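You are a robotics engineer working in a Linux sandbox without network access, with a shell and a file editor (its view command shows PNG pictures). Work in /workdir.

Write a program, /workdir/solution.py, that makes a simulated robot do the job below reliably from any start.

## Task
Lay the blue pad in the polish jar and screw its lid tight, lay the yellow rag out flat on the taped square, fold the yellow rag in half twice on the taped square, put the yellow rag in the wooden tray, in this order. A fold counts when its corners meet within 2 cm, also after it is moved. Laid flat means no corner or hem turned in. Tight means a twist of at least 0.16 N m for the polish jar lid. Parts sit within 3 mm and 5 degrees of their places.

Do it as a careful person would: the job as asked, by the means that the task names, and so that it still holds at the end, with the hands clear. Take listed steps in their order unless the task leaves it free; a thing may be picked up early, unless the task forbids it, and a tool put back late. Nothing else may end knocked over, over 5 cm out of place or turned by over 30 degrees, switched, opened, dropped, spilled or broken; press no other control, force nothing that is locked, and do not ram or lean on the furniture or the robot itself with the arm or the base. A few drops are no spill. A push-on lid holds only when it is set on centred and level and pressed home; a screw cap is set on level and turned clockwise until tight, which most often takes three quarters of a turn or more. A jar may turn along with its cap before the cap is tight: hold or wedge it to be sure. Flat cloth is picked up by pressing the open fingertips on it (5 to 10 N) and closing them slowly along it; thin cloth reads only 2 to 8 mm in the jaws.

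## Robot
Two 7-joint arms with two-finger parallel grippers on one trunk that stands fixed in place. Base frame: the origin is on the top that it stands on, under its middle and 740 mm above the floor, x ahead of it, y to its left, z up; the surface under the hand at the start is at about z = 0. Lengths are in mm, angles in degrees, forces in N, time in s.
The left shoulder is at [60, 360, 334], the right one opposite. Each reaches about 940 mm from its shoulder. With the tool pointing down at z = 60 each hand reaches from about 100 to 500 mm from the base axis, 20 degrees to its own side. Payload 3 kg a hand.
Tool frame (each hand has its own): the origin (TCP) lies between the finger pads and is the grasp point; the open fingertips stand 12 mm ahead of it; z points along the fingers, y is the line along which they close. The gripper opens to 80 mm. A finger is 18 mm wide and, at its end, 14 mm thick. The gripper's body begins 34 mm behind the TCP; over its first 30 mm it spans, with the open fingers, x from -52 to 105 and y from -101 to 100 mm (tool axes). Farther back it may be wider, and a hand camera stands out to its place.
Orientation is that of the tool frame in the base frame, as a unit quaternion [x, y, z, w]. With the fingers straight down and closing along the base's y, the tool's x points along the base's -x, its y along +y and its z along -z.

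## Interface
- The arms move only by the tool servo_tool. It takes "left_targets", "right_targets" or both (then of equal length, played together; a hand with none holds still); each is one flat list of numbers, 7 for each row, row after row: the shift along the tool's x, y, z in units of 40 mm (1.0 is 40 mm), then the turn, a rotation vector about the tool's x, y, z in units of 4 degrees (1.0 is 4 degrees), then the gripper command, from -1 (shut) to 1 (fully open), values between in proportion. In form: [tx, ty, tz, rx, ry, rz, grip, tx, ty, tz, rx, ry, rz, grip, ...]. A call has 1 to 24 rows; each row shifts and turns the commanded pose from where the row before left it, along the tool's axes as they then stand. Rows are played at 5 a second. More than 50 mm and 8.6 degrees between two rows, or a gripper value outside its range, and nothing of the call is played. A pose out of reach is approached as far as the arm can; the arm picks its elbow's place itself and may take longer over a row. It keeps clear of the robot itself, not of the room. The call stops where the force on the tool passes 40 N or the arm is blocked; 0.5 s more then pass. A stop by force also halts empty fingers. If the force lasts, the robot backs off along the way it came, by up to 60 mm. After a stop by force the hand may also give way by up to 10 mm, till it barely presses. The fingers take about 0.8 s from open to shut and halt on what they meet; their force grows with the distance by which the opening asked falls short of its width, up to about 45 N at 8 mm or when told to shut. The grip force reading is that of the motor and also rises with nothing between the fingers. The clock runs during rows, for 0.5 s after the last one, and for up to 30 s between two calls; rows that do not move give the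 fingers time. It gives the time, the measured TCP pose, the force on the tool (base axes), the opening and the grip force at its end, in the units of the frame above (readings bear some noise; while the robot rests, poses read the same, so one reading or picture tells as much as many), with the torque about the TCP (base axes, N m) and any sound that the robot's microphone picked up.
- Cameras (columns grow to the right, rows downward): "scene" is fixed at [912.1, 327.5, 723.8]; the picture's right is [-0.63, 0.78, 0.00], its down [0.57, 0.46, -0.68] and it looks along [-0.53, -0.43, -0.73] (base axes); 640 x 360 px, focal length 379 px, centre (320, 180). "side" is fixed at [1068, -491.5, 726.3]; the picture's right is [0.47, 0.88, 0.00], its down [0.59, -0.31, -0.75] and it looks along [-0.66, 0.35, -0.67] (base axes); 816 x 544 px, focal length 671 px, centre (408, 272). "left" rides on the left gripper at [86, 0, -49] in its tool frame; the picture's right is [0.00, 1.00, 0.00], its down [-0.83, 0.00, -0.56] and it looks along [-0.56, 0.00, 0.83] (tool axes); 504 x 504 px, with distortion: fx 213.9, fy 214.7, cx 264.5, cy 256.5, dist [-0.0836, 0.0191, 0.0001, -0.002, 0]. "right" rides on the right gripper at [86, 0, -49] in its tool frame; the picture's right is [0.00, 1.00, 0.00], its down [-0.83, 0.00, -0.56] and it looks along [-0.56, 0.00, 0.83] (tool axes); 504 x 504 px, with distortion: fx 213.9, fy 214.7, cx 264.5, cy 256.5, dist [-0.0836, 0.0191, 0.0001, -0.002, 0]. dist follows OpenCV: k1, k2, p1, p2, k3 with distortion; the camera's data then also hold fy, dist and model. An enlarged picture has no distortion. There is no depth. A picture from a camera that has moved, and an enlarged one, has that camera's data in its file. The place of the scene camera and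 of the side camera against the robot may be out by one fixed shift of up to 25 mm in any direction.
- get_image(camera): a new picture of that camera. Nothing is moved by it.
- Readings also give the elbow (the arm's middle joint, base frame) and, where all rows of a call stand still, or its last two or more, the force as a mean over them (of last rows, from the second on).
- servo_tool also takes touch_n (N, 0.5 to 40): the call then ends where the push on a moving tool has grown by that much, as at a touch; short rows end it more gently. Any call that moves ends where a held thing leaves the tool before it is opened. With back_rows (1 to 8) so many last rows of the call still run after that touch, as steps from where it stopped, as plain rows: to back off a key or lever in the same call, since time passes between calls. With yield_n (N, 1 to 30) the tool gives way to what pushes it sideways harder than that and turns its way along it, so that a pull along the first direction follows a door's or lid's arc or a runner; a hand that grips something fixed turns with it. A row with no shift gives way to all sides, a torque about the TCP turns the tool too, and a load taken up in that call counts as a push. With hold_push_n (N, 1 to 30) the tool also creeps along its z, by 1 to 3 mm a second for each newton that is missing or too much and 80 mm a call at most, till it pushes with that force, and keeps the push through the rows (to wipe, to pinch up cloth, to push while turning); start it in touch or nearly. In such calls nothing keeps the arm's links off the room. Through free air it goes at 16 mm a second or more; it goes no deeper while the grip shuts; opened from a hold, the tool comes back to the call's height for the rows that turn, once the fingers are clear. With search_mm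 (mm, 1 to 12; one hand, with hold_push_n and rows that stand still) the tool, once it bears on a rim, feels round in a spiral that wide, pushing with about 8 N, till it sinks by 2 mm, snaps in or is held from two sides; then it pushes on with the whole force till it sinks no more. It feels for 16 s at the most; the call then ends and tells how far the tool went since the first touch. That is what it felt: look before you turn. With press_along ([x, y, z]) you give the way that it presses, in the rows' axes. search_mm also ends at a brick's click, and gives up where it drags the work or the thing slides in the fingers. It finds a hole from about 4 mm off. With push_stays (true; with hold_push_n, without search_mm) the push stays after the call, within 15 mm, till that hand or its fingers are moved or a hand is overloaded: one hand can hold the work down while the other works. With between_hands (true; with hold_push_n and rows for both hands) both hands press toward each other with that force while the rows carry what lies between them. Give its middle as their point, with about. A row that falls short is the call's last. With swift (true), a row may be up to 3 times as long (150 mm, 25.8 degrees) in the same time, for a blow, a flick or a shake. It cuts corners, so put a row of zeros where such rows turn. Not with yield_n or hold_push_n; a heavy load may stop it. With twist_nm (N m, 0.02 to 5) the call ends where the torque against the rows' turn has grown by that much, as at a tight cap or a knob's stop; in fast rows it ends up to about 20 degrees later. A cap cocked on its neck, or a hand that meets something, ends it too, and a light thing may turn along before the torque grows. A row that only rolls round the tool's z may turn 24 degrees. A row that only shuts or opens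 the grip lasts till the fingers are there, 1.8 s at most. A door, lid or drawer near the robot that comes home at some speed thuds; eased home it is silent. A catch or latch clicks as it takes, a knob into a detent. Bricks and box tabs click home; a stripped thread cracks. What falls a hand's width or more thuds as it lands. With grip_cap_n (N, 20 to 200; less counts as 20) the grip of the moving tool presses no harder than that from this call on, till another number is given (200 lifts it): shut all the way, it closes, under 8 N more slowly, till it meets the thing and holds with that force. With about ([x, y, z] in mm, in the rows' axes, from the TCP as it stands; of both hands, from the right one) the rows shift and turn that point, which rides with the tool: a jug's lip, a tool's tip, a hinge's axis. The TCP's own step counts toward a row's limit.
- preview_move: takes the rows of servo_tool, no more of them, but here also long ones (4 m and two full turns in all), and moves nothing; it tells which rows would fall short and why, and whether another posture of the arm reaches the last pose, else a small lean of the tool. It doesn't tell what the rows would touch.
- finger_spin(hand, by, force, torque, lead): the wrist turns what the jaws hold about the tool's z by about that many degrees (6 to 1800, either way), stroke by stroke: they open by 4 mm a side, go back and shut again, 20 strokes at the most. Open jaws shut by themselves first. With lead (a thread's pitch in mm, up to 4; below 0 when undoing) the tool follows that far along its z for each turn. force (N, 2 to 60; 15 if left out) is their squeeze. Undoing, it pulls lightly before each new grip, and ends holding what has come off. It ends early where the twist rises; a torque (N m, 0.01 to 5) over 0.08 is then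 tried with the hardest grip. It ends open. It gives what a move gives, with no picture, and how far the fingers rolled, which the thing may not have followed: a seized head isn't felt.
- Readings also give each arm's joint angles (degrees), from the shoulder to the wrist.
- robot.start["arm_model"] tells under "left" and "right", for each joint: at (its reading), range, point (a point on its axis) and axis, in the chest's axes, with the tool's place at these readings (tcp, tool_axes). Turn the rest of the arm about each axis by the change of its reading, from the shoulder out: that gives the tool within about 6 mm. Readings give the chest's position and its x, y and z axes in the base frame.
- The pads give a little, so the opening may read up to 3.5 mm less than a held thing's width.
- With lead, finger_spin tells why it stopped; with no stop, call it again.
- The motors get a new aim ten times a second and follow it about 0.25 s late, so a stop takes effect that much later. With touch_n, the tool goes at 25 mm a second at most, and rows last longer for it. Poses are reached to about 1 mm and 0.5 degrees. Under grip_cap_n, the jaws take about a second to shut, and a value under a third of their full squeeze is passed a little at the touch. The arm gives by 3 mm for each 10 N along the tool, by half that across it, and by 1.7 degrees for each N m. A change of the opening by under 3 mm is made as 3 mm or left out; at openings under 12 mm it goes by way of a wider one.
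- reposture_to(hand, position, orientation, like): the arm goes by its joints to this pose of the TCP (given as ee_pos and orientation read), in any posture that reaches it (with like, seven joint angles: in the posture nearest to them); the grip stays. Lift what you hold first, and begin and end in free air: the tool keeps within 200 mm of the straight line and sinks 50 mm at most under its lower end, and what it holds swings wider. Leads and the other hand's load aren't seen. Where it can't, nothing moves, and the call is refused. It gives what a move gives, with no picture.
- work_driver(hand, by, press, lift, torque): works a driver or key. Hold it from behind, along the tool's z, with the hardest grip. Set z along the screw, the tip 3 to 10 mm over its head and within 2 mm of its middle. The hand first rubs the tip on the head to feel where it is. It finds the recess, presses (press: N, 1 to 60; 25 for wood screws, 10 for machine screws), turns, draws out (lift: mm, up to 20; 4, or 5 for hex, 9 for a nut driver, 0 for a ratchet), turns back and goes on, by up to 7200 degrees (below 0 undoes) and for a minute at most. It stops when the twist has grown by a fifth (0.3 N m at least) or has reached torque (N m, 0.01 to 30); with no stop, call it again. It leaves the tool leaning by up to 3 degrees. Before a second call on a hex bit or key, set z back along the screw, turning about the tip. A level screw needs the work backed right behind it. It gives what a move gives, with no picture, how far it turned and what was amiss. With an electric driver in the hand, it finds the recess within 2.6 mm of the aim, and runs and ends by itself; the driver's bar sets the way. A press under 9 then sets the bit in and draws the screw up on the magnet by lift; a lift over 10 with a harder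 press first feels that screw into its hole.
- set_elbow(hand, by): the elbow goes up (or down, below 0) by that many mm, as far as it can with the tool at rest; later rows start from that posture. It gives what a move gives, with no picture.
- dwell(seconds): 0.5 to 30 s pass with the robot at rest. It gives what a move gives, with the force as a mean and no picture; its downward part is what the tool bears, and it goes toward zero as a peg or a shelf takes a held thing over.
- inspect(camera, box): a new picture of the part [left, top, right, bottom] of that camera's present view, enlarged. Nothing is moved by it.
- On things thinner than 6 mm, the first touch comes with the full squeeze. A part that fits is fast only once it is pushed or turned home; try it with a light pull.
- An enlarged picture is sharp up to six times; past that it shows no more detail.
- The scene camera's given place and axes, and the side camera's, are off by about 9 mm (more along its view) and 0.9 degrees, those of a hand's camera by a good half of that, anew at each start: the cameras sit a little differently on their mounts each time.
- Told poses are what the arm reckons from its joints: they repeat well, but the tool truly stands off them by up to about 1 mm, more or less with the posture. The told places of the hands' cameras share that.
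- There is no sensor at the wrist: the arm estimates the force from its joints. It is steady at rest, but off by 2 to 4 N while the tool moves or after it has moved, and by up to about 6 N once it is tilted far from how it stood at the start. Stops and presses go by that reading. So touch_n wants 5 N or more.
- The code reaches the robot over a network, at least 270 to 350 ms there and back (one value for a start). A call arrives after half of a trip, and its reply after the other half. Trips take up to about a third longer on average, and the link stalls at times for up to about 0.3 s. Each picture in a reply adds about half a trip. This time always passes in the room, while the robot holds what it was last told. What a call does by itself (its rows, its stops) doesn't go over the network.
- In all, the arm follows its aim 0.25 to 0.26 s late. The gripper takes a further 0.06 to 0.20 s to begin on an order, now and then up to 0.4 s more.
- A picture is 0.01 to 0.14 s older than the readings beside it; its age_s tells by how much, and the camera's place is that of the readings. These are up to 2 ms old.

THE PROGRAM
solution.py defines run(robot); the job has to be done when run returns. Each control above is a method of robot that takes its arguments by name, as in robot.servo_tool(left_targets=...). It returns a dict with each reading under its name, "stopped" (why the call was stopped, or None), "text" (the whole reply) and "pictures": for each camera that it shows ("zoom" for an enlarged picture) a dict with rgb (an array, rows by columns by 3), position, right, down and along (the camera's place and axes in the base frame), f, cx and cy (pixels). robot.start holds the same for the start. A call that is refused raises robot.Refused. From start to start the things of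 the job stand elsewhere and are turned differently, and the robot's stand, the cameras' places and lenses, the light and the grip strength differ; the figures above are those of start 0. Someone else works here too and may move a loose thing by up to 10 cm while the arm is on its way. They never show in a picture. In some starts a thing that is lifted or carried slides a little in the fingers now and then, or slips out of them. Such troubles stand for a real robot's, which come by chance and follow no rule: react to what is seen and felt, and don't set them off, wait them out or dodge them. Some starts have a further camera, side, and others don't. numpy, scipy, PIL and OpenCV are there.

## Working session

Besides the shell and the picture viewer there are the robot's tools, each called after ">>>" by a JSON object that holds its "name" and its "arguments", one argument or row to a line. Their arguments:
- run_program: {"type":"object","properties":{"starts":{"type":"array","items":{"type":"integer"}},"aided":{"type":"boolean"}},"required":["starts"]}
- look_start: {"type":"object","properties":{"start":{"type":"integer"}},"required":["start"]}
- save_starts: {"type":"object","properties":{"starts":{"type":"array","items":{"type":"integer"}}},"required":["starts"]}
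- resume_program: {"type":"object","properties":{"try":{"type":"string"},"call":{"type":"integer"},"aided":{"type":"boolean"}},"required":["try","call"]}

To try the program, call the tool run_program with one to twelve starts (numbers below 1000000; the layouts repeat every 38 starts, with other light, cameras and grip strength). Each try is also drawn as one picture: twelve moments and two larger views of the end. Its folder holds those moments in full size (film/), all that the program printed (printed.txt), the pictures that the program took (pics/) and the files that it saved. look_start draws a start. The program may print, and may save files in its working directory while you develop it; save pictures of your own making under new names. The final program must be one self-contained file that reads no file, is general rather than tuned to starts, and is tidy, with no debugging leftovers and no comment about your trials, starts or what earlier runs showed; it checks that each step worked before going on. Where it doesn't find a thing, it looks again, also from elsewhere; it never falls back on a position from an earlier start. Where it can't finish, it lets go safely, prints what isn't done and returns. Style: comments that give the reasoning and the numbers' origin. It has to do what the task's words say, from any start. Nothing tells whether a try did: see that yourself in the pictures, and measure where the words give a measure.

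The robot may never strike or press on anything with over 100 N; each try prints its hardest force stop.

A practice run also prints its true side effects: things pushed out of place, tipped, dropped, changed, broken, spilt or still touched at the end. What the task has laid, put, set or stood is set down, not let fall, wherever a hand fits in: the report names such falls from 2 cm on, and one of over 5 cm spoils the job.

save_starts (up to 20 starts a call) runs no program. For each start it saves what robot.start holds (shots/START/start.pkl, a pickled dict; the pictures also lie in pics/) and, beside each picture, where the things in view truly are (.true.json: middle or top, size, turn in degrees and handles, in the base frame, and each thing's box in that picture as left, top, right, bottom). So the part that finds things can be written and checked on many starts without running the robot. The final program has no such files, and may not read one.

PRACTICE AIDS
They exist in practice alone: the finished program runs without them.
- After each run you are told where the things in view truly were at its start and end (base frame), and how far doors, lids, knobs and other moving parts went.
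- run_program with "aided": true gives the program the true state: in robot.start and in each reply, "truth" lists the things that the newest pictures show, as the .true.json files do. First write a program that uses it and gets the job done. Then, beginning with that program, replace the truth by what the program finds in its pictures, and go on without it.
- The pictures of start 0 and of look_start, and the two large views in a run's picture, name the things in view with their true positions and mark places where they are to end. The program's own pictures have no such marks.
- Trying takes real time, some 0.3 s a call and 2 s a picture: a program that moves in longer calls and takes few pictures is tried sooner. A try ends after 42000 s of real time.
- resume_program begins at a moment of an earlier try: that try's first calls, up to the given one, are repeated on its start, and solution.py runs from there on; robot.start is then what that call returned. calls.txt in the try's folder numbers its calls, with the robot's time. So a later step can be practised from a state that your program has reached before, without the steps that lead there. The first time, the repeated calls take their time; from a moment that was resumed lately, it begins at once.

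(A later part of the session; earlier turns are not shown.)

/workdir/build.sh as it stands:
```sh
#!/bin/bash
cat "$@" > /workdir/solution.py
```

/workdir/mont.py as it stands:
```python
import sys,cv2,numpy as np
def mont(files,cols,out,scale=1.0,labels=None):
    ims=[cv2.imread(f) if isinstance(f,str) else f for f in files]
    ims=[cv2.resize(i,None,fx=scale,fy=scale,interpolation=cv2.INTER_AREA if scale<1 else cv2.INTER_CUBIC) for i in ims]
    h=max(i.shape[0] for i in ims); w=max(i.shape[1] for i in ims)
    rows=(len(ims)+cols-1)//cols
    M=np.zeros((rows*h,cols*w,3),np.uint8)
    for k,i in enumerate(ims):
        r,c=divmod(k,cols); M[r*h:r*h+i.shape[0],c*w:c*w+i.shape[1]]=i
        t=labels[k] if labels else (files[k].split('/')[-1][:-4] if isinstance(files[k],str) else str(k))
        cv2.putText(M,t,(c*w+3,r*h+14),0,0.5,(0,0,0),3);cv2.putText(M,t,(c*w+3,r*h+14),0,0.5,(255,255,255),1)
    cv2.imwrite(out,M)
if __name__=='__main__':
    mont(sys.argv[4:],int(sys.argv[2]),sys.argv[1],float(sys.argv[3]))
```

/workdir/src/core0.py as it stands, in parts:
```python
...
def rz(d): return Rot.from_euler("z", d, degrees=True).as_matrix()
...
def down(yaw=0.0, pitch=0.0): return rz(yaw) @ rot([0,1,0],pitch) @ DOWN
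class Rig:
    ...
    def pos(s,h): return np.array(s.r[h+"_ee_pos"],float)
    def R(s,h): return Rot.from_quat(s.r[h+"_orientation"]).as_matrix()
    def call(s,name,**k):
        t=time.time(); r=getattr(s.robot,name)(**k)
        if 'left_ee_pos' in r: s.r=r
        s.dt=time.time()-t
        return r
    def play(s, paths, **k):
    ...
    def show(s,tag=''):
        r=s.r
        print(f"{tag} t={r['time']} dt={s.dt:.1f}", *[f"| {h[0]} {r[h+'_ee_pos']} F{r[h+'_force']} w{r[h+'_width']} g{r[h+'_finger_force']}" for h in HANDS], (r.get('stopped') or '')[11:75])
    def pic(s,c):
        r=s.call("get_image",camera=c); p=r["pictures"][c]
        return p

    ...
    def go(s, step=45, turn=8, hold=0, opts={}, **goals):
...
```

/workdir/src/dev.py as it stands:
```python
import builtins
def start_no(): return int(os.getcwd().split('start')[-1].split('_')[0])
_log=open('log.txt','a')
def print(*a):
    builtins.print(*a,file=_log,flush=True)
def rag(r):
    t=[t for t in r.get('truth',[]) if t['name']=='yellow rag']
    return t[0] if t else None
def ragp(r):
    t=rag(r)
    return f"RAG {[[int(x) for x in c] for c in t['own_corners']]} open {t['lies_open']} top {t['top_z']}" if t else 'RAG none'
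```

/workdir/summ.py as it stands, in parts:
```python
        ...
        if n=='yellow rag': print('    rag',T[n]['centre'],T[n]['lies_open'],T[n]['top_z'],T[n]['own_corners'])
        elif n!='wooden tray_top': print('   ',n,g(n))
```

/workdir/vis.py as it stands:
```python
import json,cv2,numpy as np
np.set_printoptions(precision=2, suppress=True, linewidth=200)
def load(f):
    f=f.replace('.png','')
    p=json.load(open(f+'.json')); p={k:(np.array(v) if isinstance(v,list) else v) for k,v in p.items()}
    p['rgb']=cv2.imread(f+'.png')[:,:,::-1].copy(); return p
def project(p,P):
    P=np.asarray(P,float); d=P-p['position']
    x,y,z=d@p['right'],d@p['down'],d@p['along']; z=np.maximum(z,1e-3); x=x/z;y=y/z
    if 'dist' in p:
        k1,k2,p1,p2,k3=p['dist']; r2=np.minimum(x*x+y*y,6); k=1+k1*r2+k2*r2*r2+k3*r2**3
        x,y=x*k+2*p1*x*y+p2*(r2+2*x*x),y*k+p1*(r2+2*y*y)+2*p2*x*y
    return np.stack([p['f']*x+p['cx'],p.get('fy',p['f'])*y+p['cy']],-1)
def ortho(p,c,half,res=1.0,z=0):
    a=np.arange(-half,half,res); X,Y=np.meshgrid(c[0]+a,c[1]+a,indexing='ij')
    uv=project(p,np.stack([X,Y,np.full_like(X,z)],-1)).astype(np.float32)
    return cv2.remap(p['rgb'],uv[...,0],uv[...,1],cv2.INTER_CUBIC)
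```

```bash
cd /workdir; cat runs/009_start2/log.txt | cut -c1-250 | sed 's/F\[[^]]*\]//g'
```

```text
480 0 t=3.1 dt=7.2 | l [479.5, -30.9, 110.2]  w30.0 g0.1 | r [480.0, -250.2, 109.2]  w30.0 g0.0 
close t=8.2 dt=12.7 | l [481.9, -89.0, 109.2]  w30.0 g0.1 | r [481.2, -191.3, 109.6]  w30.0 g0.0 
480 -6 t=9.5 dt=4.0 | l [478.2, -35.5, 111.9]  w30.0 g0.0 | r [479.1, -244.8, 112.0]  w30.0 g0.0 
close t=13.3 dt=9.5 | l [480.4, -92.6, 110.0]  w30.0 g0.0 | r [480.9, -186.3, 109.8]  w30.0 g0.0 
680 0 t=15.5 dt=5.6 | l [679.5, -32.8, 200.6]  w30.0 g0.0 | r [679.9, -247.9, 200.9]  w30.0 g0.0 
close t=21.5 dt=17.7 | l [680.5, -87.6, 199.9]  w30.0 g0.0 | r [680.2, -191.7, 200.5]  w30.0 g0.2 row 16 (left hand): the arm was blocked (hand on the other arm);
680 -6 t=22.9 dt=3.9 | l [679.6, -30.5, 200.0]  w30.0 g0.2 | r [680.3, -250.1, 200.7]  w30.0 g0.1 
close t=27.1 dt=11.2 | l [681.1, -93.5, 200.0]  w30.0 g0.1 | r [680.5, -186.7, 199.7]  w30.0 g0.1 
380 0 t=30.3 dt=9.9 | l [379.2, -29.4, 110.9]  w30.0 g0.1 | r [380.1, -248.8, 111.0]  w30.0 g0.0 
SHORT ['left n: row 17 (row 17: the arm would meet the other arm; short by 4.0 mm and 0.0 degrees)']
close t=34.5 dt=11.8 | l [382.1, -85.9, 108.2]  w30.0 g0.1 | r [381.9, -188.6, 106.7]  w30.0 g0.1 
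380 -6 t=36.7 dt=8.0 | l [378.2, -36.1, 113.3]  w30.0 g0.1 | r [378.4, -246.1, 112.9]  w30.0 g0.0 
close t=40.9 dt=12.6 | l [380.5, -93.0, 109.1]  w30.0 g0.0 | r [379.9, -186.0, 109.7]  w30.0 g0.0 
Q t=45.9 dt=9.9 | l [311.0, -80.1, 249.6]  w30.0 g0.1 | r [649.1, -198.7, 250.7]  w30.0 g0.0 
Q -140 t=47.7 dt=6.3 | l [309.9, -140.0, 100.0]  w30.0 g0.1 | r [650.8, -140.5, 99.8]  w30.0 g0.1 
Q -140 t=49.1 dt=4.7 | l [311.1, -139.6, 220.3]  w30.0 g0.1 | r [650.4, -140.5, 220.8]  w30.0 g0.0 
Q -330 t=51.7 dt=8.5 | l [312.8, -330.5, 175.0]  w30.0 g0.0 | r [650.6, -330.5, 174.8]  w30.0 g0.1 
SHORT ['left n: row 2 (row 2: the arm would meet the other arm; short by 25.0 mm and 0.0 degrees)']
Q -380 t=53.6 dt=7.5 | l [311.2, -354.5, 174.5]  w30.0 g0.0 | r [650.1, -379.6, 174.8]  w30.0 g0.0 
Q -56 t=56.9 dt=9.2 | l [310.6, -56.8, 99.0]  w30.0 g0.0 | r [650.6, -56.6, 98.4]  w30.0 g0.0 
Q 30 t=58.3 dt=5.3 | l [310.1, 29.6, 174.6]  w30.0 g0.0 | r [649.9, 29.0, 175.3]  w30.0 g0.1 
```

```bash
cd /workdir; cat > src/e7.py <<'E'
def pinch(g,goals,w,z=13.3,n=6,over=70):
    g.go(**{h:([*xy,over],yaw,w) for h,(xy,yaw) in goals.items()})
    paths={}
    for h,(xy,yaw) in goals.items():
        P=lambda dz,w:(np.array([*xy,z+dz]),down(yaw),w/40-1)
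        paths[h]=[P(37,w),P(19,w),P(9,w),P(4,w),P(1.2,w),P(0,w),P(0,w)]+[P(0.06*(-1)**k,x) for k,x in enumerate(np.linspace(w,12,n)[1:])]+[P(0,0)]
    g.play(paths); g.show('pinch')
    for k in range(3):
        if not g.r['stopped']: break
        g.play({h:[(g.pos(h),g.R(h),-1)] for h in goals}); g.show('again')
def look(g,tag):
    g.go(right=([470,-140,330],0,80,30),left=([450,230,330],-45,80))
    r=g.call('get_image',camera='right'); print(tag,ragp(r)); return rag(r)
def ang(u): return float(np.degrees(np.arctan2(u[1],u[0])))
def unit(u): return u/np.linalg.norm(u)
def sweep(g,base,pts,step=20):
    # base: hand->xy ; pts: list of (dxy,z)
    paths={h:[] for h in base}
    for h in base:
        p0=g.pos(h); R=g.R(h); R=down(g.yaw(h))
        prev=None
        for d,z in pts:
            p=np.array([*(base[h]+d),z])
            ref=np.array([*d,z])
            n=max(1,int(np.ceil((np.linalg.norm(ref-prev) if prev is not None else 0)/step))) if prev is not None else int(np.ceil(max(np.linalg.norm(np.array([*(base[k]+d),z])-g.pos(k)) for k in base)/30))
            paths[h]+=[(p0+(p-p0)*t,R,-1) for t in np.arange(1,n+1)/n]; p0=p; prev=ref
    g.play(paths)
def spread(t):
    C=np.array(t['own_corners']); return [round(float(np.linalg.norm(C[i]-C[j]))) for i in range(4) for j in range(i)]
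def run(robot):
    g=Rig(robot); s=start_no()
    k=[0,1,2,3,4,5,6,7,8,10,13,14].index(s)
    zr,out,sep=[(35,0,280),(50,0,280),(25,10,280),(35,10,270)][k%4]
    c=np.array([334,-226.]); d=np.array([1,1])/2**.5
    g.go(left=([500,60,250],-90),right=([400,-260,250],30))
    pinch(g,{'right':(c+25*d,45),'left':([484,-48],-160)},60)
    g.go(right=(g.pos('right')+[15,0,50],),left=(g.pos('left')+[0,0,50],),step=25)
    g.go(right=([600,-265,370],45),left=([600,-15,370],-45),step=35)
    both=lambda x,z,e=0,**k: g.go(right=([x,-130-sep/2-e,z],),left=([x,-130+sep/2+e,z],),**k)
    both(600,370,step=10); both(690,350,step=30,hold=2); both(655,300,step=25); both(360,zr+20,step=30); both(335,zr,step=10); g.show('lay')
    g.go(right=(g.pos('right')+[0,-out,0],None,60),left=(g.pos('left')+[0,out,0],None,60),hold=3)
    g.go(right=(g.pos('right')+[40,0,70],),left=(g.pos('left')+[0,0,70],))
    t=look(g,'FLAT')
    if not t or t['lies_open']<0.8: return
    C=np.array(t['own_corners'])[:,:2]
    n=(C[2]+C[3])/2; f=(C[0]+C[1])/2; u=unit(f-n); v=np.array([-u[1],u[0]]); a=ang(u)
    n=n+15*u; f=f-15*u
    g.go(right=([*(f-[0,60]),200],a+180),left=([*(n+[0,100]),200],a))
    pinch(g,{'right':(f,a+180),'left':(n,a)},60,n=[6,4,3][k%3])
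    B={'right':f,'left':n}
    dy=lambda y:v*(y-n[1])
    sweep(g,B,[(0*v,100),(0*v,205),(dy(-320),205),(dy(-320),180)]); g.show('hang'); print(ragp(g.call('get_image',camera='side')))
    prof=[[(-240,145),(-90,25),(-56,20)],[(-270,155),(-110,25),(-56,25)],[(-56,20)]][k//4]
    sweep(g,B,[(dy(-320),180)]+[(dy(y),z) for y,z in prof]); g.show('lay')
    g.go(right=(None,None,40),left=(None,None,40))
    g.go(right=(g.pos('right')+[0,0,70],),left=(g.pos('left')+[0,0,70],))
    g.go(right=([600,-300,250],90),left=([400,100,250],-45))
    t=look(g,'FOLD1'); print(t['corners'],spread(t))
    C=np.array(t['own_corners'])[:,:2]
    n=(C[2]+C[3])/2; f=(C[0]+C[1])/2; u=unit(f-n); v=np.array([-u[1],u[0]]); a=ang(v)
    ins,z2,w2=[(15,15.3,60),(10,14.3,60),(15,14.3,70),(10,15.3,70),(5,14.3,60),(20,15.3,76)][k%6]
    hem=(n+f)/2+ins*v; cre=(n+f)/2+(163-15)*v
    g.go(right=([*(hem-[0,30]),200],a),left=([*(cre+[0,50]),200],a+180))
    pinch(g,{'right':(hem,a),'left':(cre,a+180)},w2,z=z2)
    B={'right':hem,'left':cre}
    dx=lambda x:u*(x-hem[0])
    sweep(g,B,[(0*v,100),(0*v,225),(dx(670),225),(dx(670),196)]); g.show('hang'); print(ragp(g.call('get_image',camera='side')))
    sweep(g,B,[(dx(670),196),(dx(590),162),(dx(425),30),(dx(390),24)]); g.show('lay')
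    g.go(right=(None,None,40),left=(None,None,40))
    g.go(right=(g.pos('right')+[0,-10,70],),left=(g.pos('left')+[0,10,70],))
    g.go(right=([470,-260,250],60),left=([400,100,250],-45))
    t=look(g,'FOLD2'); print(t['corners'],spread(t))
    if max(spread(t))>60: return
    C=np.array(t['own_corners'])[:,:2]; cc=C.mean(0)
    tray=[x for x in robot.start['truth'] if x['name']=='wooden tray'][0]; tc=np.array((tray.get('top') or tray['centre'])[:2]); ta=tray['yaw']-90
    tu=rz(ta)[:2,0]; a=ang(u)
    z3=[19,17][k//6]
    if k%3==0:   # crease middle, closing across the crease
        p=cc+82*v-(178-18)*u; pinch(g,{'right':(p,a+90)},70,z=z3); L=165; yaw=ta+90; end=-70; way=-tu
    elif k%3==1: # crease middle, closing along the crease
        p=cc+82*v-(178-15)*u; pinch(g,{'right':(p,a)},70,z=z3); L=165; yaw=ta; end=-70; way=-tu
    else:        # the four corners
        p=cc+22*unit(v-u); pinch(g,{'right':(p,ang(v-u))},70,z=z3); L=225; yaw=ta+135; way=unit(tu-rz(ta)[:2,1])
    B={'right':p}
    sweep(g,B,[(0*v,100),(0*v,L+80)]); g.show('hang'); print(ragp(g.call('get_image',camera='side')))
    e=70 if k%3<2 else 98
    g.go(right=([*(tc-way*(e+70)),L+70],yaw),step=30,hold=2)
    sweep(g,{'right':tc},[(-way*(e+70),L+70),(-way*(e+30),L+10),(way*(e-20),45),(way*e,32)]); g.show('lay')
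    g.go(right=(None,None,30)); g.go(right=(g.pos('right')+[0,0,100],))
    g.go(right=([*tc,300],0,80,30)); r=g.call('get_image',camera='right'); print('TRAY',ragp(r),spread(rag(r)),tc)
E
./build.sh src/core0.py src/dev.py src/e7.py
```

```text
(no output)
```

>>> {"name": "run_program", "arguments": {
  "starts": [0,1,2,3,4,5,6,7,8,10,13,14],
  "aided": true
}}

```text
start 0: the program ran to its end; ended at 149 s after 46 calls; force stops 0; side effects: none; picture: runs/010_start0/film.png
truly, at the start (base frame, mm): polish jar middle [467.0, 188.0, 38.0], turned 161.0 degrees; blue polish pad middle [542.0, 163.0, 20.0], turned 161.0 degrees; polish jar lid middle [649.0, 168.0, 16.0], turned 90.0 degrees; yellow rag middle [472.0, -135.0, 19.0], its own corners [[579.0, -167.0, 1.0], [546.0, -86.0, 1.0], [496.0, -42.0, 24.0], [334.0, -226.0, 2.0]], 29% lying open; taped square top [480.0, -140.0, 0.0], turned 90.0 degrees; wooden tray top [545.0, -499.0, 6.0], turned 83.0 degrees; polish board middle [542.0, 163.0, 6.0], turned 161.0 degrees; wooden tray middle [545.0, -499.0, 20.0], turned 83.0 degrees
truly, at the end (base frame, mm): polish jar middle [467.0, 188.0, 38.0], turned 161.0 degrees; blue polish pad middle [542.0, 163.0, 20.0], turned 161.0 degrees; polish jar lid middle [649.0, 168.0, 16.0], turned 90.0 degrees; yellow rag middle [480.0, -68.0, 6.0], its own corners [[592.0, -53.0, 1.0], [590.0, -75.0, 5.0], [572.0, -77.0, 3.0], [578.0, -85.0, 14.0]], 27% lying open; taped square top [480.0, -140.0, 0.0], turned 90.0 degrees; wooden tray top [545.0, -499.0, 6.0], turned 83.0 degrees; wooden tray middle [545.0, -499.0, 20.0], turned 83.0 degrees; polish board middle [542.0, 163.0, 6.0], turned 161.0 degrees

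start 1: the program ran to its end; ended at 113 s after 36 calls; force stops 0; side effects: none; picture: runs/010_start1/film.png
truly, at the start (base frame, mm): polish jar middle [427.0, 193.0, 38.0], turned 164.0 degrees; blue polish pad middle [635.0, 179.0, 15.0], turned 50.0 degrees; polish jar lid middle [605.0, 108.0, 15.0], turned 114.0 degrees; yellow rag middle [472.0, -135.0, 19.0], its own corners [[579.0, -167.0, 1.0], [546.0, -86.0, 1.0], [496.0, -42.0, 24.0], [334.0, -226.0, 2.0]], 29% lying open; taped square top [480.0, -140.0, 0.0], turned 90.0 degrees; wooden tray top [479.0, -508.0, 6.0], turned 102.0 degrees; polish board middle [504.0, 171.0, 6.0], turned 164.0 degrees; wooden tray middle [479.0, -508.0, 20.0], turned 102.0 degrees
truly, at the end (base frame, mm): polish jar middle [427.0, 193.0, 38.0], turned 164.0 degrees; blue polish pad middle [635.0, 179.0, 15.0], turned 50.0 degrees; polish jar lid middle [605.0, 108.0, 15.0], turned 114.0 degrees; yellow rag middle [497.0, -183.0, 15.0], its own corners [[559.0, -247.0, 28.0], [618.0, -207.0, 2.0], [377.0, -249.0, 1.0], [563.0, -210.0, 27.0]], 25% lying open; taped square top [480.0, -140.0, 0.0], turned 90.0 degrees; wooden tray top [479.0, -508.0, 6.0], turned 102.0 degrees; polish board middle [504.0, 171.0, 6.0], turned 164.0 degrees

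start 2: the program ran to its end; ended at 110 s after 36 calls; force stops 0; side effects: none; picture: runs/010_start2/film.png
truly, at the start (base frame, mm): polish jar middle [461.0, 175.0, 38.0], turned 174.0 degrees; blue polish pad middle [541.0, 166.0, 20.0], turned 174.0 degrees; polish jar lid middle [622.0, 178.0, 19.0], turned -51.0 degrees; yellow rag middle [472.0, -135.0, 19.0], its own corners [[579.0, -167.0, 1.0], [546.0, -86.0, 1.0], [496.0, -42.0, 24.0], [334.0, -226.0, 2.0]], 29% lying open; taped square top [480.0, -140.0, 0.0], turned 90.0 degrees; wooden tray top [473.0, -491.0, 6.0], turned 90.0 degrees; polish board middle [541.0, 166.0, 6.0], turned 174.0 degrees; wooden tray middle [473.0, -491.0, 20.0], turned 90.0 degrees
truly, at the end (base frame, mm): polish jar middle [461.0, 175.0, 38.0], turned 174.0 degrees; blue polish pad middle [541.0, 166.0, 20.0], turned 174.0 degrees; polish jar lid middle [622.0, 178.0, 19.0], turned -51.0 degrees; yellow rag middle [476.0, -108.0, 6.0], its own corners [[564.0, -205.0, 1.0], [606.0, -98.0, 1.0], [576.0, -103.0, 1.0], [531.0, -216.0, 2.0]], 32% lying open; taped square top [480.0, -140.0, 0.0], turned 90.0 degrees; wooden tray top [473.0, -491.0, 6.0], turned 90.0 degrees; polish board middle [541.0, 166.0, 6.0], turned 174.0 degrees

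start 3: the program ran to its end; ended at 39 s after 15 calls; force stops 1, the hardest at 40 N; side effects: none; picture: runs/010_start3/film.png
truly, at the start (base frame, mm): polish jar middle [451.0, 167.0, 38.0], turned 174.0 degrees; blue polish pad middle [530.0, 159.0, 20.0], turned 174.0 degrees; polish jar lid middle [632.0, 188.0, 16.0], turned -35.0 degrees; yellow rag middle [472.0, -135.0, 19.0], its own corners [[579.0, -167.0, 1.0], [546.0, -86.0, 1.0], [496.0, -42.0, 24.0], [334.0, -226.0, 2.0]], 29% lying open; taped square top [480.0, -140.0, 0.0], turned 90.0 degrees; wooden tray top [524.0, -503.0, 6.0], turned 92.0 degrees; polish board middle [530.0, 159.0, 6.0], turned 174.0 degrees; wooden tray middle [524.0, -503.0, 20.0], turned 92.0 degrees
truly, at the end (base frame, mm): polish jar middle [451.0, 167.0, 38.0], turned 174.0 degrees; blue polish pad middle [530.0, 159.0, 20.0], turned 174.0 degrees; polish jar lid middle [632.0, 188.0, 16.0], turned -35.0 degrees; yellow rag middle [542.0, -26.0, 13.0], its own corners [[654.0, -153.0, 6.0], [644.0, 100.0, 1.0], [321.0, 20.0, 1.0], [539.0, 20.0, 1.0]], 40% lying open; taped square top [480.0, -140.0, 0.0], turned 90.0 degrees; wooden tray top [524.0, -503.0, 6.0], turned 92.0 degrees; polish board middle [530.0, 159.0, 6.0], turned 174.0 degrees

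start 4: the program ran to its end; ended at 111 s after 37 calls; force stops 0; side effects: none; picture: runs/010_start4/film.png
truly, at the start (base frame, mm): polish jar middle [424.0, 187.0, 38.0], turned 173.0 degrees; blue polish pad middle [504.0, 177.0, 20.0], turned 173.0 degrees; polish jar lid middle [605.0, 199.0, 17.0], turned -16.0 degrees; yellow rag middle [472.0, -135.0, 19.0], its own corners [[579.0, -167.0, 1.0], [546.0, -86.0, 1.0], [496.0, -42.0, 24.0], [334.0, -226.0, 2.0]], 29% lying open; taped square top [480.0, -140.0, 0.0], turned 90.0 degrees; wooden tray top [534.0, -507.0, 6.0], turned 85.0 degrees; polish board middle [504.0, 177.0, 6.0], turned 173.0 degrees; wooden tray middle [534.0, -507.0, 20.0], turned 85.0 degrees
truly, at the end (base frame, mm): polish jar middle [424.0, 187.0, 38.0], turned 173.0 degrees; blue polish pad middle [504.0, 177.0, 20.0], turned 173.0 degrees; polish jar lid middle [605.0, 199.0, 17.0], turned -16.0 degrees; yellow rag middle [426.0, -131.0, 12.0], its own corners [[570.0, -123.0, 1.0], [391.0, -28.0, 1.0], [525.0, -32.0, 1.0], [315.0, -142.0, 2.0]], 32% lying open; taped square top [480.0, -140.0, 0.0], turned 90.0 degrees; wooden tray top [534.0, -507.0, 6.0], turned 85.0 degrees; polish board middle [504.0, 177.0, 6.0], turned 173.0 degrees

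start 5: the program ran to its end; ended at 118 s after 36 calls; force stops 0; side effects: none; picture: runs/010_start5/film.png
truly, at the start (base frame, mm): polish jar middle [460.0, 180.0, 38.0], turned 164.0 degrees; blue polish pad middle [537.0, 157.0, 20.0], turned 164.0 degrees; polish jar lid middle [650.0, 158.0, 15.0], turned -65.0 degrees; yellow rag middle [472.0, -135.0, 19.0], its own corners [[579.0, -167.0, 1.0], [546.0, -86.0, 1.0], [496.0, -42.0, 24.0], [334.0, -226.0, 2.0]], 29% lying open; taped square top [480.0, -140.0, 0.0], turned 90.0 degrees; wooden tray top [474.0, -490.0, 6.0], turned 93.0 degrees; polish board middle [537.0, 157.0, 6.0], turned 164.0 degrees; wooden tray middle [474.0, -490.0, 20.0], turned 93.0 degrees
truly, at the end (base frame, mm): polish jar middle [460.0, 180.0, 38.0], turned 164.0 degrees; blue polish pad middle [537.0, 157.0, 20.0], turned 164.0 degrees; polish jar lid middle [650.0, 158.0, 15.0], turned -65.0 degrees; yellow rag middle [482.0, -63.0, 11.0], its own corners [[597.0, -40.0, 1.0], [578.0, 18.0, 1.0], [578.0, -72.0, 1.0], [585.0, -120.0, 1.0]], 27% lying open; taped square top [480.0, -140.0, 0.0], turned 90.0 degrees; wooden tray top [474.0, -490.0, 6.0], turned 93.0 degrees; polish board middle [537.0, 157.0, 6.0], turned 164.0 degrees

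start 6: the program ran to its end; ended at 138 s after 46 calls; force stops 0; side effects: none; picture: runs/010_start6/film.png
truly, at the start (base frame, mm): polish jar middle [465.0, 148.0, 38.0], turned -163.0 degrees; blue polish pad middle [541.0, 171.0, 20.0], turned -163.0 degrees; polish jar lid middle [646.0, 196.0, 19.0], turned 62.0 degrees; yellow rag middle [472.0, -135.0, 19.0], its own corners [[579.0, -167.0, 1.0], [546.0, -86.0, 1.0], [496.0, -42.0, 24.0], [334.0, -226.0, 2.0]], 29% lying open; taped square top [480.0, -140.0, 0.0], turned 90.0 degrees; wooden tray top [526.0, -499.0, 6.0], turned 98.0 degrees; polish board middle [541.0, 171.0, 6.0], turned -163.0 degrees; wooden tray middle [526.0, -499.0, 20.0], turned 98.0 degrees
truly, at the end (base frame, mm): polish jar middle [465.0, 148.0, 38.0], turned -163.0 degrees; blue polish pad middle [541.0, 171.0, 20.0], turned -163.0 degrees; polish jar lid middle [646.0, 196.0, 19.0], turned 62.0 degrees; yellow rag middle [532.0, -501.0, 10.0], its own corners [[638.0, -563.0, 16.0], [636.0, -555.0, 9.0], [636.0, -563.0, 8.0], [627.0, -559.0, 7.0]], 26% lying open; taped square top [480.0, -140.0, 0.0], turned 90.0 degrees; wooden tray top [526.0, -499.0, 6.0], turned 98.0 degrees; wooden tray middle [526.0, -499.0, 20.0], turned 98.0 degrees; polish board middle [541.0, 171.0, 6.0], turned -163.0 degrees

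start 7: the program ran to its end; ended at 109 s after 36 calls; force stops 0; side effects: none; picture: runs/010_start7/film.png
truly, at the start (base frame, mm): polish jar middle [433.0, 179.0, 38.0], turned 180.0 degrees; blue polish pad middle [513.0, 178.0, 20.0], turned 180.0 degrees; polish jar lid middle [633.0, 178.0, 18.0], turned -163.0 degrees; yellow rag middle [472.0, -135.0, 19.0], its own corners [[579.0, -167.0, 1.0], [546.0, -86.0, 1.0], [496.0, -42.0, 24.0], [334.0, -226.0, 2.0]], 29% lying open; taped square top [480.0, -140.0, 0.0], turned 90.0 degrees; wooden tray top [570.0, -493.0, 6.0], turned 87.0 degrees; polish board middle [513.0, 178.0, 6.0], turned 180.0 degrees; wooden tray middle [570.0, -493.0, 20.0], turned 87.0 degrees
truly, at the end (base frame, mm): polish jar middle [433.0, 179.0, 38.0], turned 180.0 degrees; blue polish pad middle [513.0, 178.0, 20.0], turned 180.0 degrees; polish jar lid middle [633.0, 178.0, 18.0], turned -163.0 degrees; yellow rag middle [504.0, -166.0, 14.0], its own corners [[551.0, -232.0, 20.0], [648.0, -161.0, 1.0], [382.0, -100.0, 1.0], [552.0, -211.0, 21.0]], 25% lying open; taped square top [480.0, -140.0, 0.0], turned 90.0 degrees; wooden tray top [570.0, -493.0, 6.0], turned 87.0 degrees; polish board middle [513.0, 178.0, 6.0], turned 180.0 degrees

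start 8: the program ran to its end; ended at 116 s after 36 calls; force stops 0; side effects: none; picture: runs/010_start8/film.png
truly, at the start (base frame, mm): polish jar middle [427.0, 191.0, 38.0], turned 173.0 degrees; blue polish pad middle [506.0, 181.0, 20.0], turned 173.0 degrees; polish jar lid middle [618.0, 124.0, 14.0], turned 142.0 degrees; yellow rag middle [472.0, -135.0, 19.0], its own corners [[579.0, -167.0, 1.0], [546.0, -86.0, 1.0], [496.0, -42.0, 24.0], [334.0, -226.0, 2.0]], 29% lying open; taped square top [480.0, -140.0, 0.0], turned 90.0 degrees; wooden tray top [561.0, -490.0, 6.0], turned 86.0 degrees; polish board middle [506.0, 181.0, 6.0], turned 173.0 degrees; wooden tray middle [561.0, -490.0, 20.0], turned 86.0 degrees
truly, at the end (base frame, mm): polish jar middle [427.0, 191.0, 38.0], turned 173.0 degrees; blue polish pad middle [506.0, 181.0, 20.0], turned 173.0 degrees; polish jar lid middle [618.0, 124.0, 14.0], turned 142.0 degrees; yellow rag middle [476.0, -97.0, 9.0], its own corners [[580.0, -197.0, 1.0], [579.0, -54.0, 1.0], [551.0, -98.0, 1.0], [537.0, -188.0, 1.0]], 32% lying open; taped square top [480.0, -140.0, 0.0], turned 90.0 degrees; wooden tray top [561.0, -490.0, 6.0], turned 86.0 degrees; polish board middle [506.0, 181.0, 6.0], turned 173.0 degrees

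start 10: the program ran to its end; ended at 122 s after 36 calls; force stops 0; side effects: none; picture: runs/010_start10/film.png
truly, at the start (base frame, mm): polish jar middle [503.0, 168.0, 38.0], turned -175.0 degrees; blue polish pad middle [583.0, 175.0, 20.0], turned -175.0 degrees; polish jar lid middle [662.0, 182.0, 19.0], turned -175.0 degrees; yellow rag middle [472.0, -135.0, 19.0], its own corners [[579.0, -167.0, 1.0], [546.0, -86.0, 1.0], [496.0, -42.0, 24.0], [334.0, -226.0, 2.0]], 29% lying open; taped square top [480.0, -140.0, 0.0], turned 90.0 degrees; wooden tray top [567.0, -492.0, 6.0], turned 91.0 degrees; polish board middle [583.0, 175.0, 6.0], turned -175.0 degrees; wooden tray middle [567.0, -492.0, 20.0], turned 91.0 degrees
truly, at the end (base frame, mm): polish jar middle [503.0, 168.0, 38.0], turned -175.0 degrees; blue polish pad middle [583.0, 175.0, 20.0], turned -175.0 degrees; polish jar lid middle [662.0, 182.0, 19.0], turned -175.0 degrees; yellow rag middle [497.0, -180.0, 15.0], its own corners [[573.0, -232.0, 1.0], [562.0, -176.0, 1.0], [396.0, -243.0, 1.0], [540.0, -214.0, 27.0]], 21% lying open; taped square top [480.0, -140.0, 0.0], turned 90.0 degrees; wooden tray top [567.0, -492.0, 6.0], turned 91.0 degrees; polish board middle [583.0, 175.0, 6.0], turned -175.0 degrees

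start 13: the program ran to its end; ended at 136 s after 46 calls; force stops 0; side effects: none; picture: runs/010_start13/film.png
truly, at the start (base frame, mm): polish jar middle [629.0, 94.0, 33.0], turned 82.0 degrees; blue polish pad middle [534.0, 183.0, 20.0], turned 163.0 degrees; polish jar lid middle [662.0, 181.0, 14.0], turned -101.0 degrees; yellow rag middle [472.0, -135.0, 19.0], its own corners [[579.0, -167.0, 1.0], [546.0, -86.0, 1.0], [496.0, -42.0, 24.0], [334.0, -226.0, 2.0]], 29% lying open; taped square top [480.0, -140.0, 0.0], turned 90.0 degrees; wooden tray top [498.0, -505.0, 6.0], turned 80.0 degrees; polish board middle [534.0, 183.0, 6.0], turned 163.0 degrees; wooden tray middle [498.0, -505.0, 20.0], turned 80.0 degrees
truly, at the end (base frame, mm): polish jar middle [629.0, 94.0, 33.0], turned 82.0 degrees; blue polish pad middle [534.0, 183.0, 20.0], turned 163.0 degrees; polish jar lid middle [662.0, 181.0, 14.0], turned -101.0 degrees; yellow rag middle [538.0, -484.0, 27.0], its own corners [[597.0, -545.0, 7.0], [671.0, -480.0, 21.0], [648.0, -429.0, 25.0], [588.0, -484.0, 12.0]], 25% lying open; taped square top [480.0, -140.0, 0.0], turned 90.0 degrees; wooden tray top [498.0, -505.0, 6.0], turned 80.0 degrees; wooden tray middle [498.0, -505.0, 20.0], turned 80.0 degrees; polish board middle [534.0, 183.0, 6.0], turned 163.0 degrees

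start 14: the program ran to its end; ended at 118 s after 36 calls; force stops 0; side effects: none; picture: runs/010_start14/film.png
truly, at the start (base frame, mm): polish jar middle [446.0, 176.0, 38.0], turned 172.0 degrees; blue polish pad middle [526.0, 166.0, 20.0], turned 172.0 degrees; polish jar lid middle [610.0, 171.0, 19.0], turned 82.0 degrees; yellow rag middle [472.0, -135.0, 19.0], its own corners [[579.0, -167.0, 1.0], [546.0, -86.0, 1.0], [496.0, -42.0, 24.0], [334.0, -226.0, 2.0]], 29% lying open; taped square top [480.0, -140.0, 0.0], turned 90.0 degrees; wooden tray top [477.0, -493.0, 6.0], turned 93.0 degrees; polish board middle [526.0, 166.0, 6.0], turned 172.0 degrees; wooden tray middle [477.0, -493.0, 20.0], turned 93.0 degrees
truly, at the end (base frame, mm): polish jar middle [446.0, 176.0, 38.0], turned 172.0 degrees; blue polish pad middle [526.0, 166.0, 20.0], turned 172.0 degrees; polish jar lid middle [610.0, 171.0, 19.0], turned 82.0 degrees; yellow rag middle [482.0, -122.0, 2.0], its own corners [[674.0, -194.0, 1.0], [652.0, -172.0, 1.0], [295.0, -204.0, 1.0], [298.0, -206.0, 1.0]], 51% lying open; taped square top [480.0, -140.0, 0.0], turned 90.0 degrees; wooden tray top [477.0, -493.0, 6.0], turned 93.0 degrees; polish board middle [526.0, 166.0, 6.0], turned 172.0 degrees
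```

```bash
cd /workdir; for s in 0 1 2 3 4 5 6 7 8 10 13 14; do echo == $s; cat runs/010_start$s/log.txt | sed 's/F\[[^]]*\]//g; s/\.[0-9]\b//g; s/, /,/g' | grep -v '^lay\|^RAG' | awk '/^pinch|^hang|^again/{print $1,$2,$7,$8,$12,$13,$14,$15,$16,$17;next}{print}' | cut -c1-150 | tr '\n' ';'; echo; done
```

```text
== 0
pinch t=20 w2 g45 w3 g5    ;FLAT RAG [[671,-294,1],[646,38,1],[295,21,17],[298,-298,5]] open 0.95 top 17;pinch t=67 w2 g7 w2 g6    ;hang t=72 w2 g7 w2 g5    ;FOLD1 RAG [[674,-193,1],[651,-173,1],[294,-204,1],[298,-207,4]] open 0 top 13;[[659,-30,13],[297,-43,12],[294,-204,1],[674,-193,1]] [30,380,358,376,355,6];pinch t=102 w4 g17 w0 g0    ;hang t=108 w4 g17 w0 g0    ;FOLD2 RAG [[592,-52,1],[590,-75,5],[572,-77,3],[578,-85,14]] open 0.26 top 26;[[507,50,25],[364,-73,10],[458,-192,11],[590,-75,5]] [23,32,18,38,18,15];pinch t=129 w80 g0 w0 g34    ;hang t=132 w80 g0 w0 g35    ;TRAY RAG [[592,-53,1],[590,-75,5],[572,-77,3],[578,-85,14]] open 0.27 top 25 [22,31,18,37,18,15] [ 545. -499.];
== 1
pinch t=20 w4 g3 w3 g3    ;FLAT RAG [[665,-319,1],[675,11,2],[306,27,1],[298,-296,12]] open 0.97 top 12;pinch t=57 w2 g4 w3 g2    ;hang t=62 w2 g4 w3 g2    ;FOLD1 RAG [[677,-226,3],[668,-220,1],[297,-200,1],[300,-207,5]] open 0.51 top 15;[[312,-43,13],[300,-207,5],[677,-226,3],[680,-60,10]] [11,381,372,377,368,9];pinch t=91 w0 g0 w3 g2    ;hang t=97 w0 g0 w3 g2    ;FOLD2 RAG [[559,-247,28],[618,-207,2],[377,-249,1],[563,-210,27]] open 0.25 top 50;[[604,-96,16],[394,-166,17],[377,-249,1],[618,-207,2]] [76,184,245,37,60,192];
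== 2
pinch t=19 w2 g4 w2 g7    ;FLAT RAG [[674,-313,1],[679,20,1],[310,30,4],[307,-292,12]] open 0.96 top 13;pinch t=58 w2 g30 w2 g6    ;hang t=63 w2 g29 w2 g6    ;FOLD1 RAG [[681,-221,1],[658,-199,1],[300,-196,1],[305,-206,3]] open 0.51 top 18;[[314,-44,16],[305,-206,3],[681,-221,1],[684,-56,13]] [32,382,358,376,353,11];pinch t=88 w12 g29 w12 g28    ;hang t=94 w5 g19 w12 g28    ;FOLD2 RAG [[564,-205,1],[606,-98,1],[576,-103,1],[531,-216,2]] open 0.32 top 31;[[552,-8,18],[381,-51,17],[361,-212,3],[564,-205,1]] [115,103,30,35,140,122];
== 3
pinch t=16 w3 g4 w0 g22 row 13 (right hand):;again t=17 w3 g3 w0 g22    ;FLAT RAG [[654,-153,6],[644,100,1],[321,20,1],[539,20,1]] open 0 top 57;
== 4
pinch t=20 w2 g44 w2 g7    ;FLAT RAG [[666,-311,1],[609,9,1],[311,38,1],[297,-285,7]] open 0.93 top 20;pinch t=60 w2 g43 w0 g0    ;hang t=65 w2 g43 w0 g0    ;FOLD1 RAG [[567,-280,1],[402,-20,1],[275,-181,20],[275,-193,8]] open 0.46 top 37;[[415,-10,1],[226,-146,4],[461,-309,10],[567,-280,1]] [308,309,206,305,215,17];pinch t=90 w1 g44 w8 g29    ;hang t=97 w1 g43 w7 g28    ;FOLD2 RAG [[570,-123,1],[391,-28,1],[525,-32,1],[315,-142,2]] open 0.32 top 42;[[376,-16,1],[315,-142,2],[511,-239,6],[570,-123,1]] [203,102,134,256,137,237];
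== 5
pinch t=20 w2 g33 w2 g32    ;FLAT RAG [[668,-304,1],[665,28,1],[295,29,8],[296,-296,7]] open 0.99 top 8;pinch t=58 w2 g6 w3 g7    ;hang t=63 w2 g6 w2 g7    ;FOLD1 RAG [[686,-193,1],[667,-180,1],[293,-189,1],[308,-208,2]] open 0.51 top 32;[[658,-40,32],[297,-55,2],[308,-208,2],[686,-193,1]] [23,393,374,378,360,24];pinch t=97 w8 g21 w0 g0    ;hang t=103 w2 g32 w0 g0    ;FOLD2 RAG [[597,-40,1],[578,18,1],[578,-72,1],[585,-120,1]] open 0.27 top 43;[[542,52,5],[373,-56,3],[462,-193,19],[585,-120,1]] [61,37,90,81,138,49];
== 6
pinch t=15 w2 g43 w2 g5    ;FLAT RAG [[672,-309,1],[672,23,1],[307,26,14],[305,-295,10]] open 0.96 top 14;pinch t=53 w2 g44 w2 g6    ;hang t=58 w2 g43 w2 g6    ;FOLD1 RAG [[673,-214,1],[653,-192,1],[292,-188,1],[299,-196,7]] open 0.51 top 16;[[309,-37,16],[299,-196,7],[673,-214,1],[678,-48,10]] [30,382,361,374,354,12];pinch t=89 w4 g16 w8 g26    ;hang t=95 w4 g16 w4 g43    ;FOLD2 RAG [[556,-210,4],[542,-184,3],[555,-201,1],[532,-217,3]] open 0.26 top 33;[[380,-36,19],[367,-201,4],[556,-210,4],[560,-50,33]] [30,10,21,25,34,28];pinch t=118 w80 g0 w4 g44    ;hang t=121 w80 g0 w4 g44    ;TRAY RAG [[638,-563,16],[636,-555,9],[636,-563,8],[627,-559,7]] open 0.26 top 26 [11,8,8,15,10,10] [ 526. -499.];
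== 7
pinch t=15 w7 g20 w2 g21    ;FLAT RAG [[673,-298,1],[660,34,1],[313,26,23],[304,-295,6]] open 0.94 top 23;pinch t=55 w2 g5 w2 g6    ;hang t=60 w2 g4 w2 g6    ;FOLD1 RAG [[677,-203,1],[655,-183,1],[299,-201,1],[300,-207,4]] open 0 top 13;[[669,-38,11],[302,-42,13],[300,-207,4],[677,-203,1]] [30,378,356,377,356,7];pinch t=90 w0 g0 w2 g4    ;hang t=95 w0 g0 w2 g4    ;FOLD2 RAG [[551,-232,20],[648,-161,1],[382,-100,1],[552,-211,21]] open 0.25 top 56;[[382,-100,1],[377,-209,16],[652,-179,1],[643,-115,17]] [122,215,273,21,110,204];
== 8
pinch t=19 w2 g35 w2 g6    ;FLAT RAG [[674,-284,1],[646,48,1],[294,24,15],[304,-299,5]] open 0.94 top 17;pinch t=57 w2 g8 w2 g5    ;hang t=62 w2 g8 w2 g5    ;FOLD1 RAG [[680,-186,1],[655,-167,1],[299,-205,1],[304,-209,3]] open 0 top 14;[[661,-23,12],[300,-46,13],[304,-209,3],[680,-186,1]] [31,381,358,377,354,7];pinch t=97 w3 g8 w2 g7    ;hang t=102 w3 g8 w2 g7    ;FOLD2 RAG [[580,-197,1],[579,-54,1],[551,-98,1],[537,-188,1]] open 0.32 top 36;[[553,14,22],[373,-54,5],[392,-215,19],[580,-197,1]] [143,103,52,44,140,91];
== 10
pinch t=20 w4 g5 w3 g2    ;FLAT RAG [[670,-303,1],[654,29,1],[314,38,1],[293,-291,4]] open 0.95 top 21;pinch t=60 w3 g5 w2 g6    ;hang t=65 w2 g4 w2 g6    ;FOLD1 RAG [[667,-215,1],[617,-178,2],[291,-201,1],[294,-205,6]] open 0.51 top 14;[[302,-40,10],[294,-205,6],[667,-215,1],[668,-53,12]] [62,376,327,373,324,7];pinch t=100 w0 g18 w2 g4    ;hang t=107 w0 g19 w2 g4    ;FOLD2 RAG [[573,-232,1],[562,-176,1],[396,-243,1],[540,-214,27]] open 0.21 top 55;[[608,-100,10],[390,-166,14],[396,-243,1],[573,-232,1]] [57,177,179,46,51,149];
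== 13
pinch t=20 w4 g5 w2 g5    ;FLAT RAG [[673,-296,1],[627,30,1],[316,31,1],[310,-287,1]] open 0.85 top 28;pinch t=58 w3 g4 w2 g24    ;hang t=63 w3 g4 w2 g24    ;FOLD1 RAG [[681,-208,3],[666,-203,1],[295,-185,1],[305,-205,1]] open 0.51 top 27;[[671,-43,11],[316,-40,6],[305,-205,1],[681,-208,3]] [16,387,371,376,361,22];pinch t=92 w4 g5 w4 g25    ;hang t=98 w4 g5 w4 g25    ;FOLD2 RAG [[560,-216,3],[557,-204,2],[555,-194,1],[528,-219,7]] open 0.27 top 28;[[387,-49,18],[365,-205,4],[560,-216,3],[566,-57,25]] [12,23,10,32,33,37];pinch t=118 w79 g0 w12 g23    ;hang t=121 w79 g0 w12 g23    ;TRAY RAG [[597,-545,7],[671,-480,21],[648,-429,25],[588,-484,12]] open 0.25 top 65 [99,128,56,62,84,82] [ 498. -505.];
== 14
pinch t=20 w3 g30 w3 g5    ;FLAT RAG [[675,-283,1],[645,49,1],[305,34,16],[301,-291,2]] open 0.95 top 21;pinch t=57 w3 g4 w3 g5    ;hang t=62 w3 g5 w3 g5    ;FOLD1 RAG [[674,-194,1],[652,-172,1],[295,-204,1],[297,-206,1]] open 0.51 top 14;[[664,-30,14],[294,-42,14],[295,-204,1],[674,-194,1]] [31,379,358,377,357,3];pinch t=97 w0 g0 w0 g0    ;hang t=103 w0 g0 w0 g0    ;FOLD2 RAG [[674,-194,1],[652,-172,1],[295,-204,1],[298,-206,1]] open 0.51 top 14;[[664,-30,14],[294,-42,14],[295,-204,1],[674,-194,1]] [31,379,358,376,356,4];
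```

```bash
cd /workdir; cat > strip.py <<'E'
import glob,cv2,sys
from vis import *
from mont import mont
run=sys.argv[1]; idx=[int(i) for i in sys.argv[2].split(',')]; S=[int(i) for i in sys.argv[3].split(',')]; cols=int(sys.argv[4]); sc=float(sys.argv[5])
ims=[];L=[]
for s in S:
    fs=sorted(glob.glob(f'runs/{run}_start{s}/pics/*_right.png'))
    for i in idx:
        ims.append(ortho(load(fs[i]),(490,-140),230,1.0)[:,:,::-1].copy() if i<len(fs) else np.zeros((460,460,3),np.uint8)); L.append(f'{s}:{i}')
mont(ims,cols,'/tmp/a.png',sc,L)
E
python3 strip.py 010 1,2,3 0,1,2,4,5,6,7,8,10,13 6 0.65
```

```text
(no output)
```

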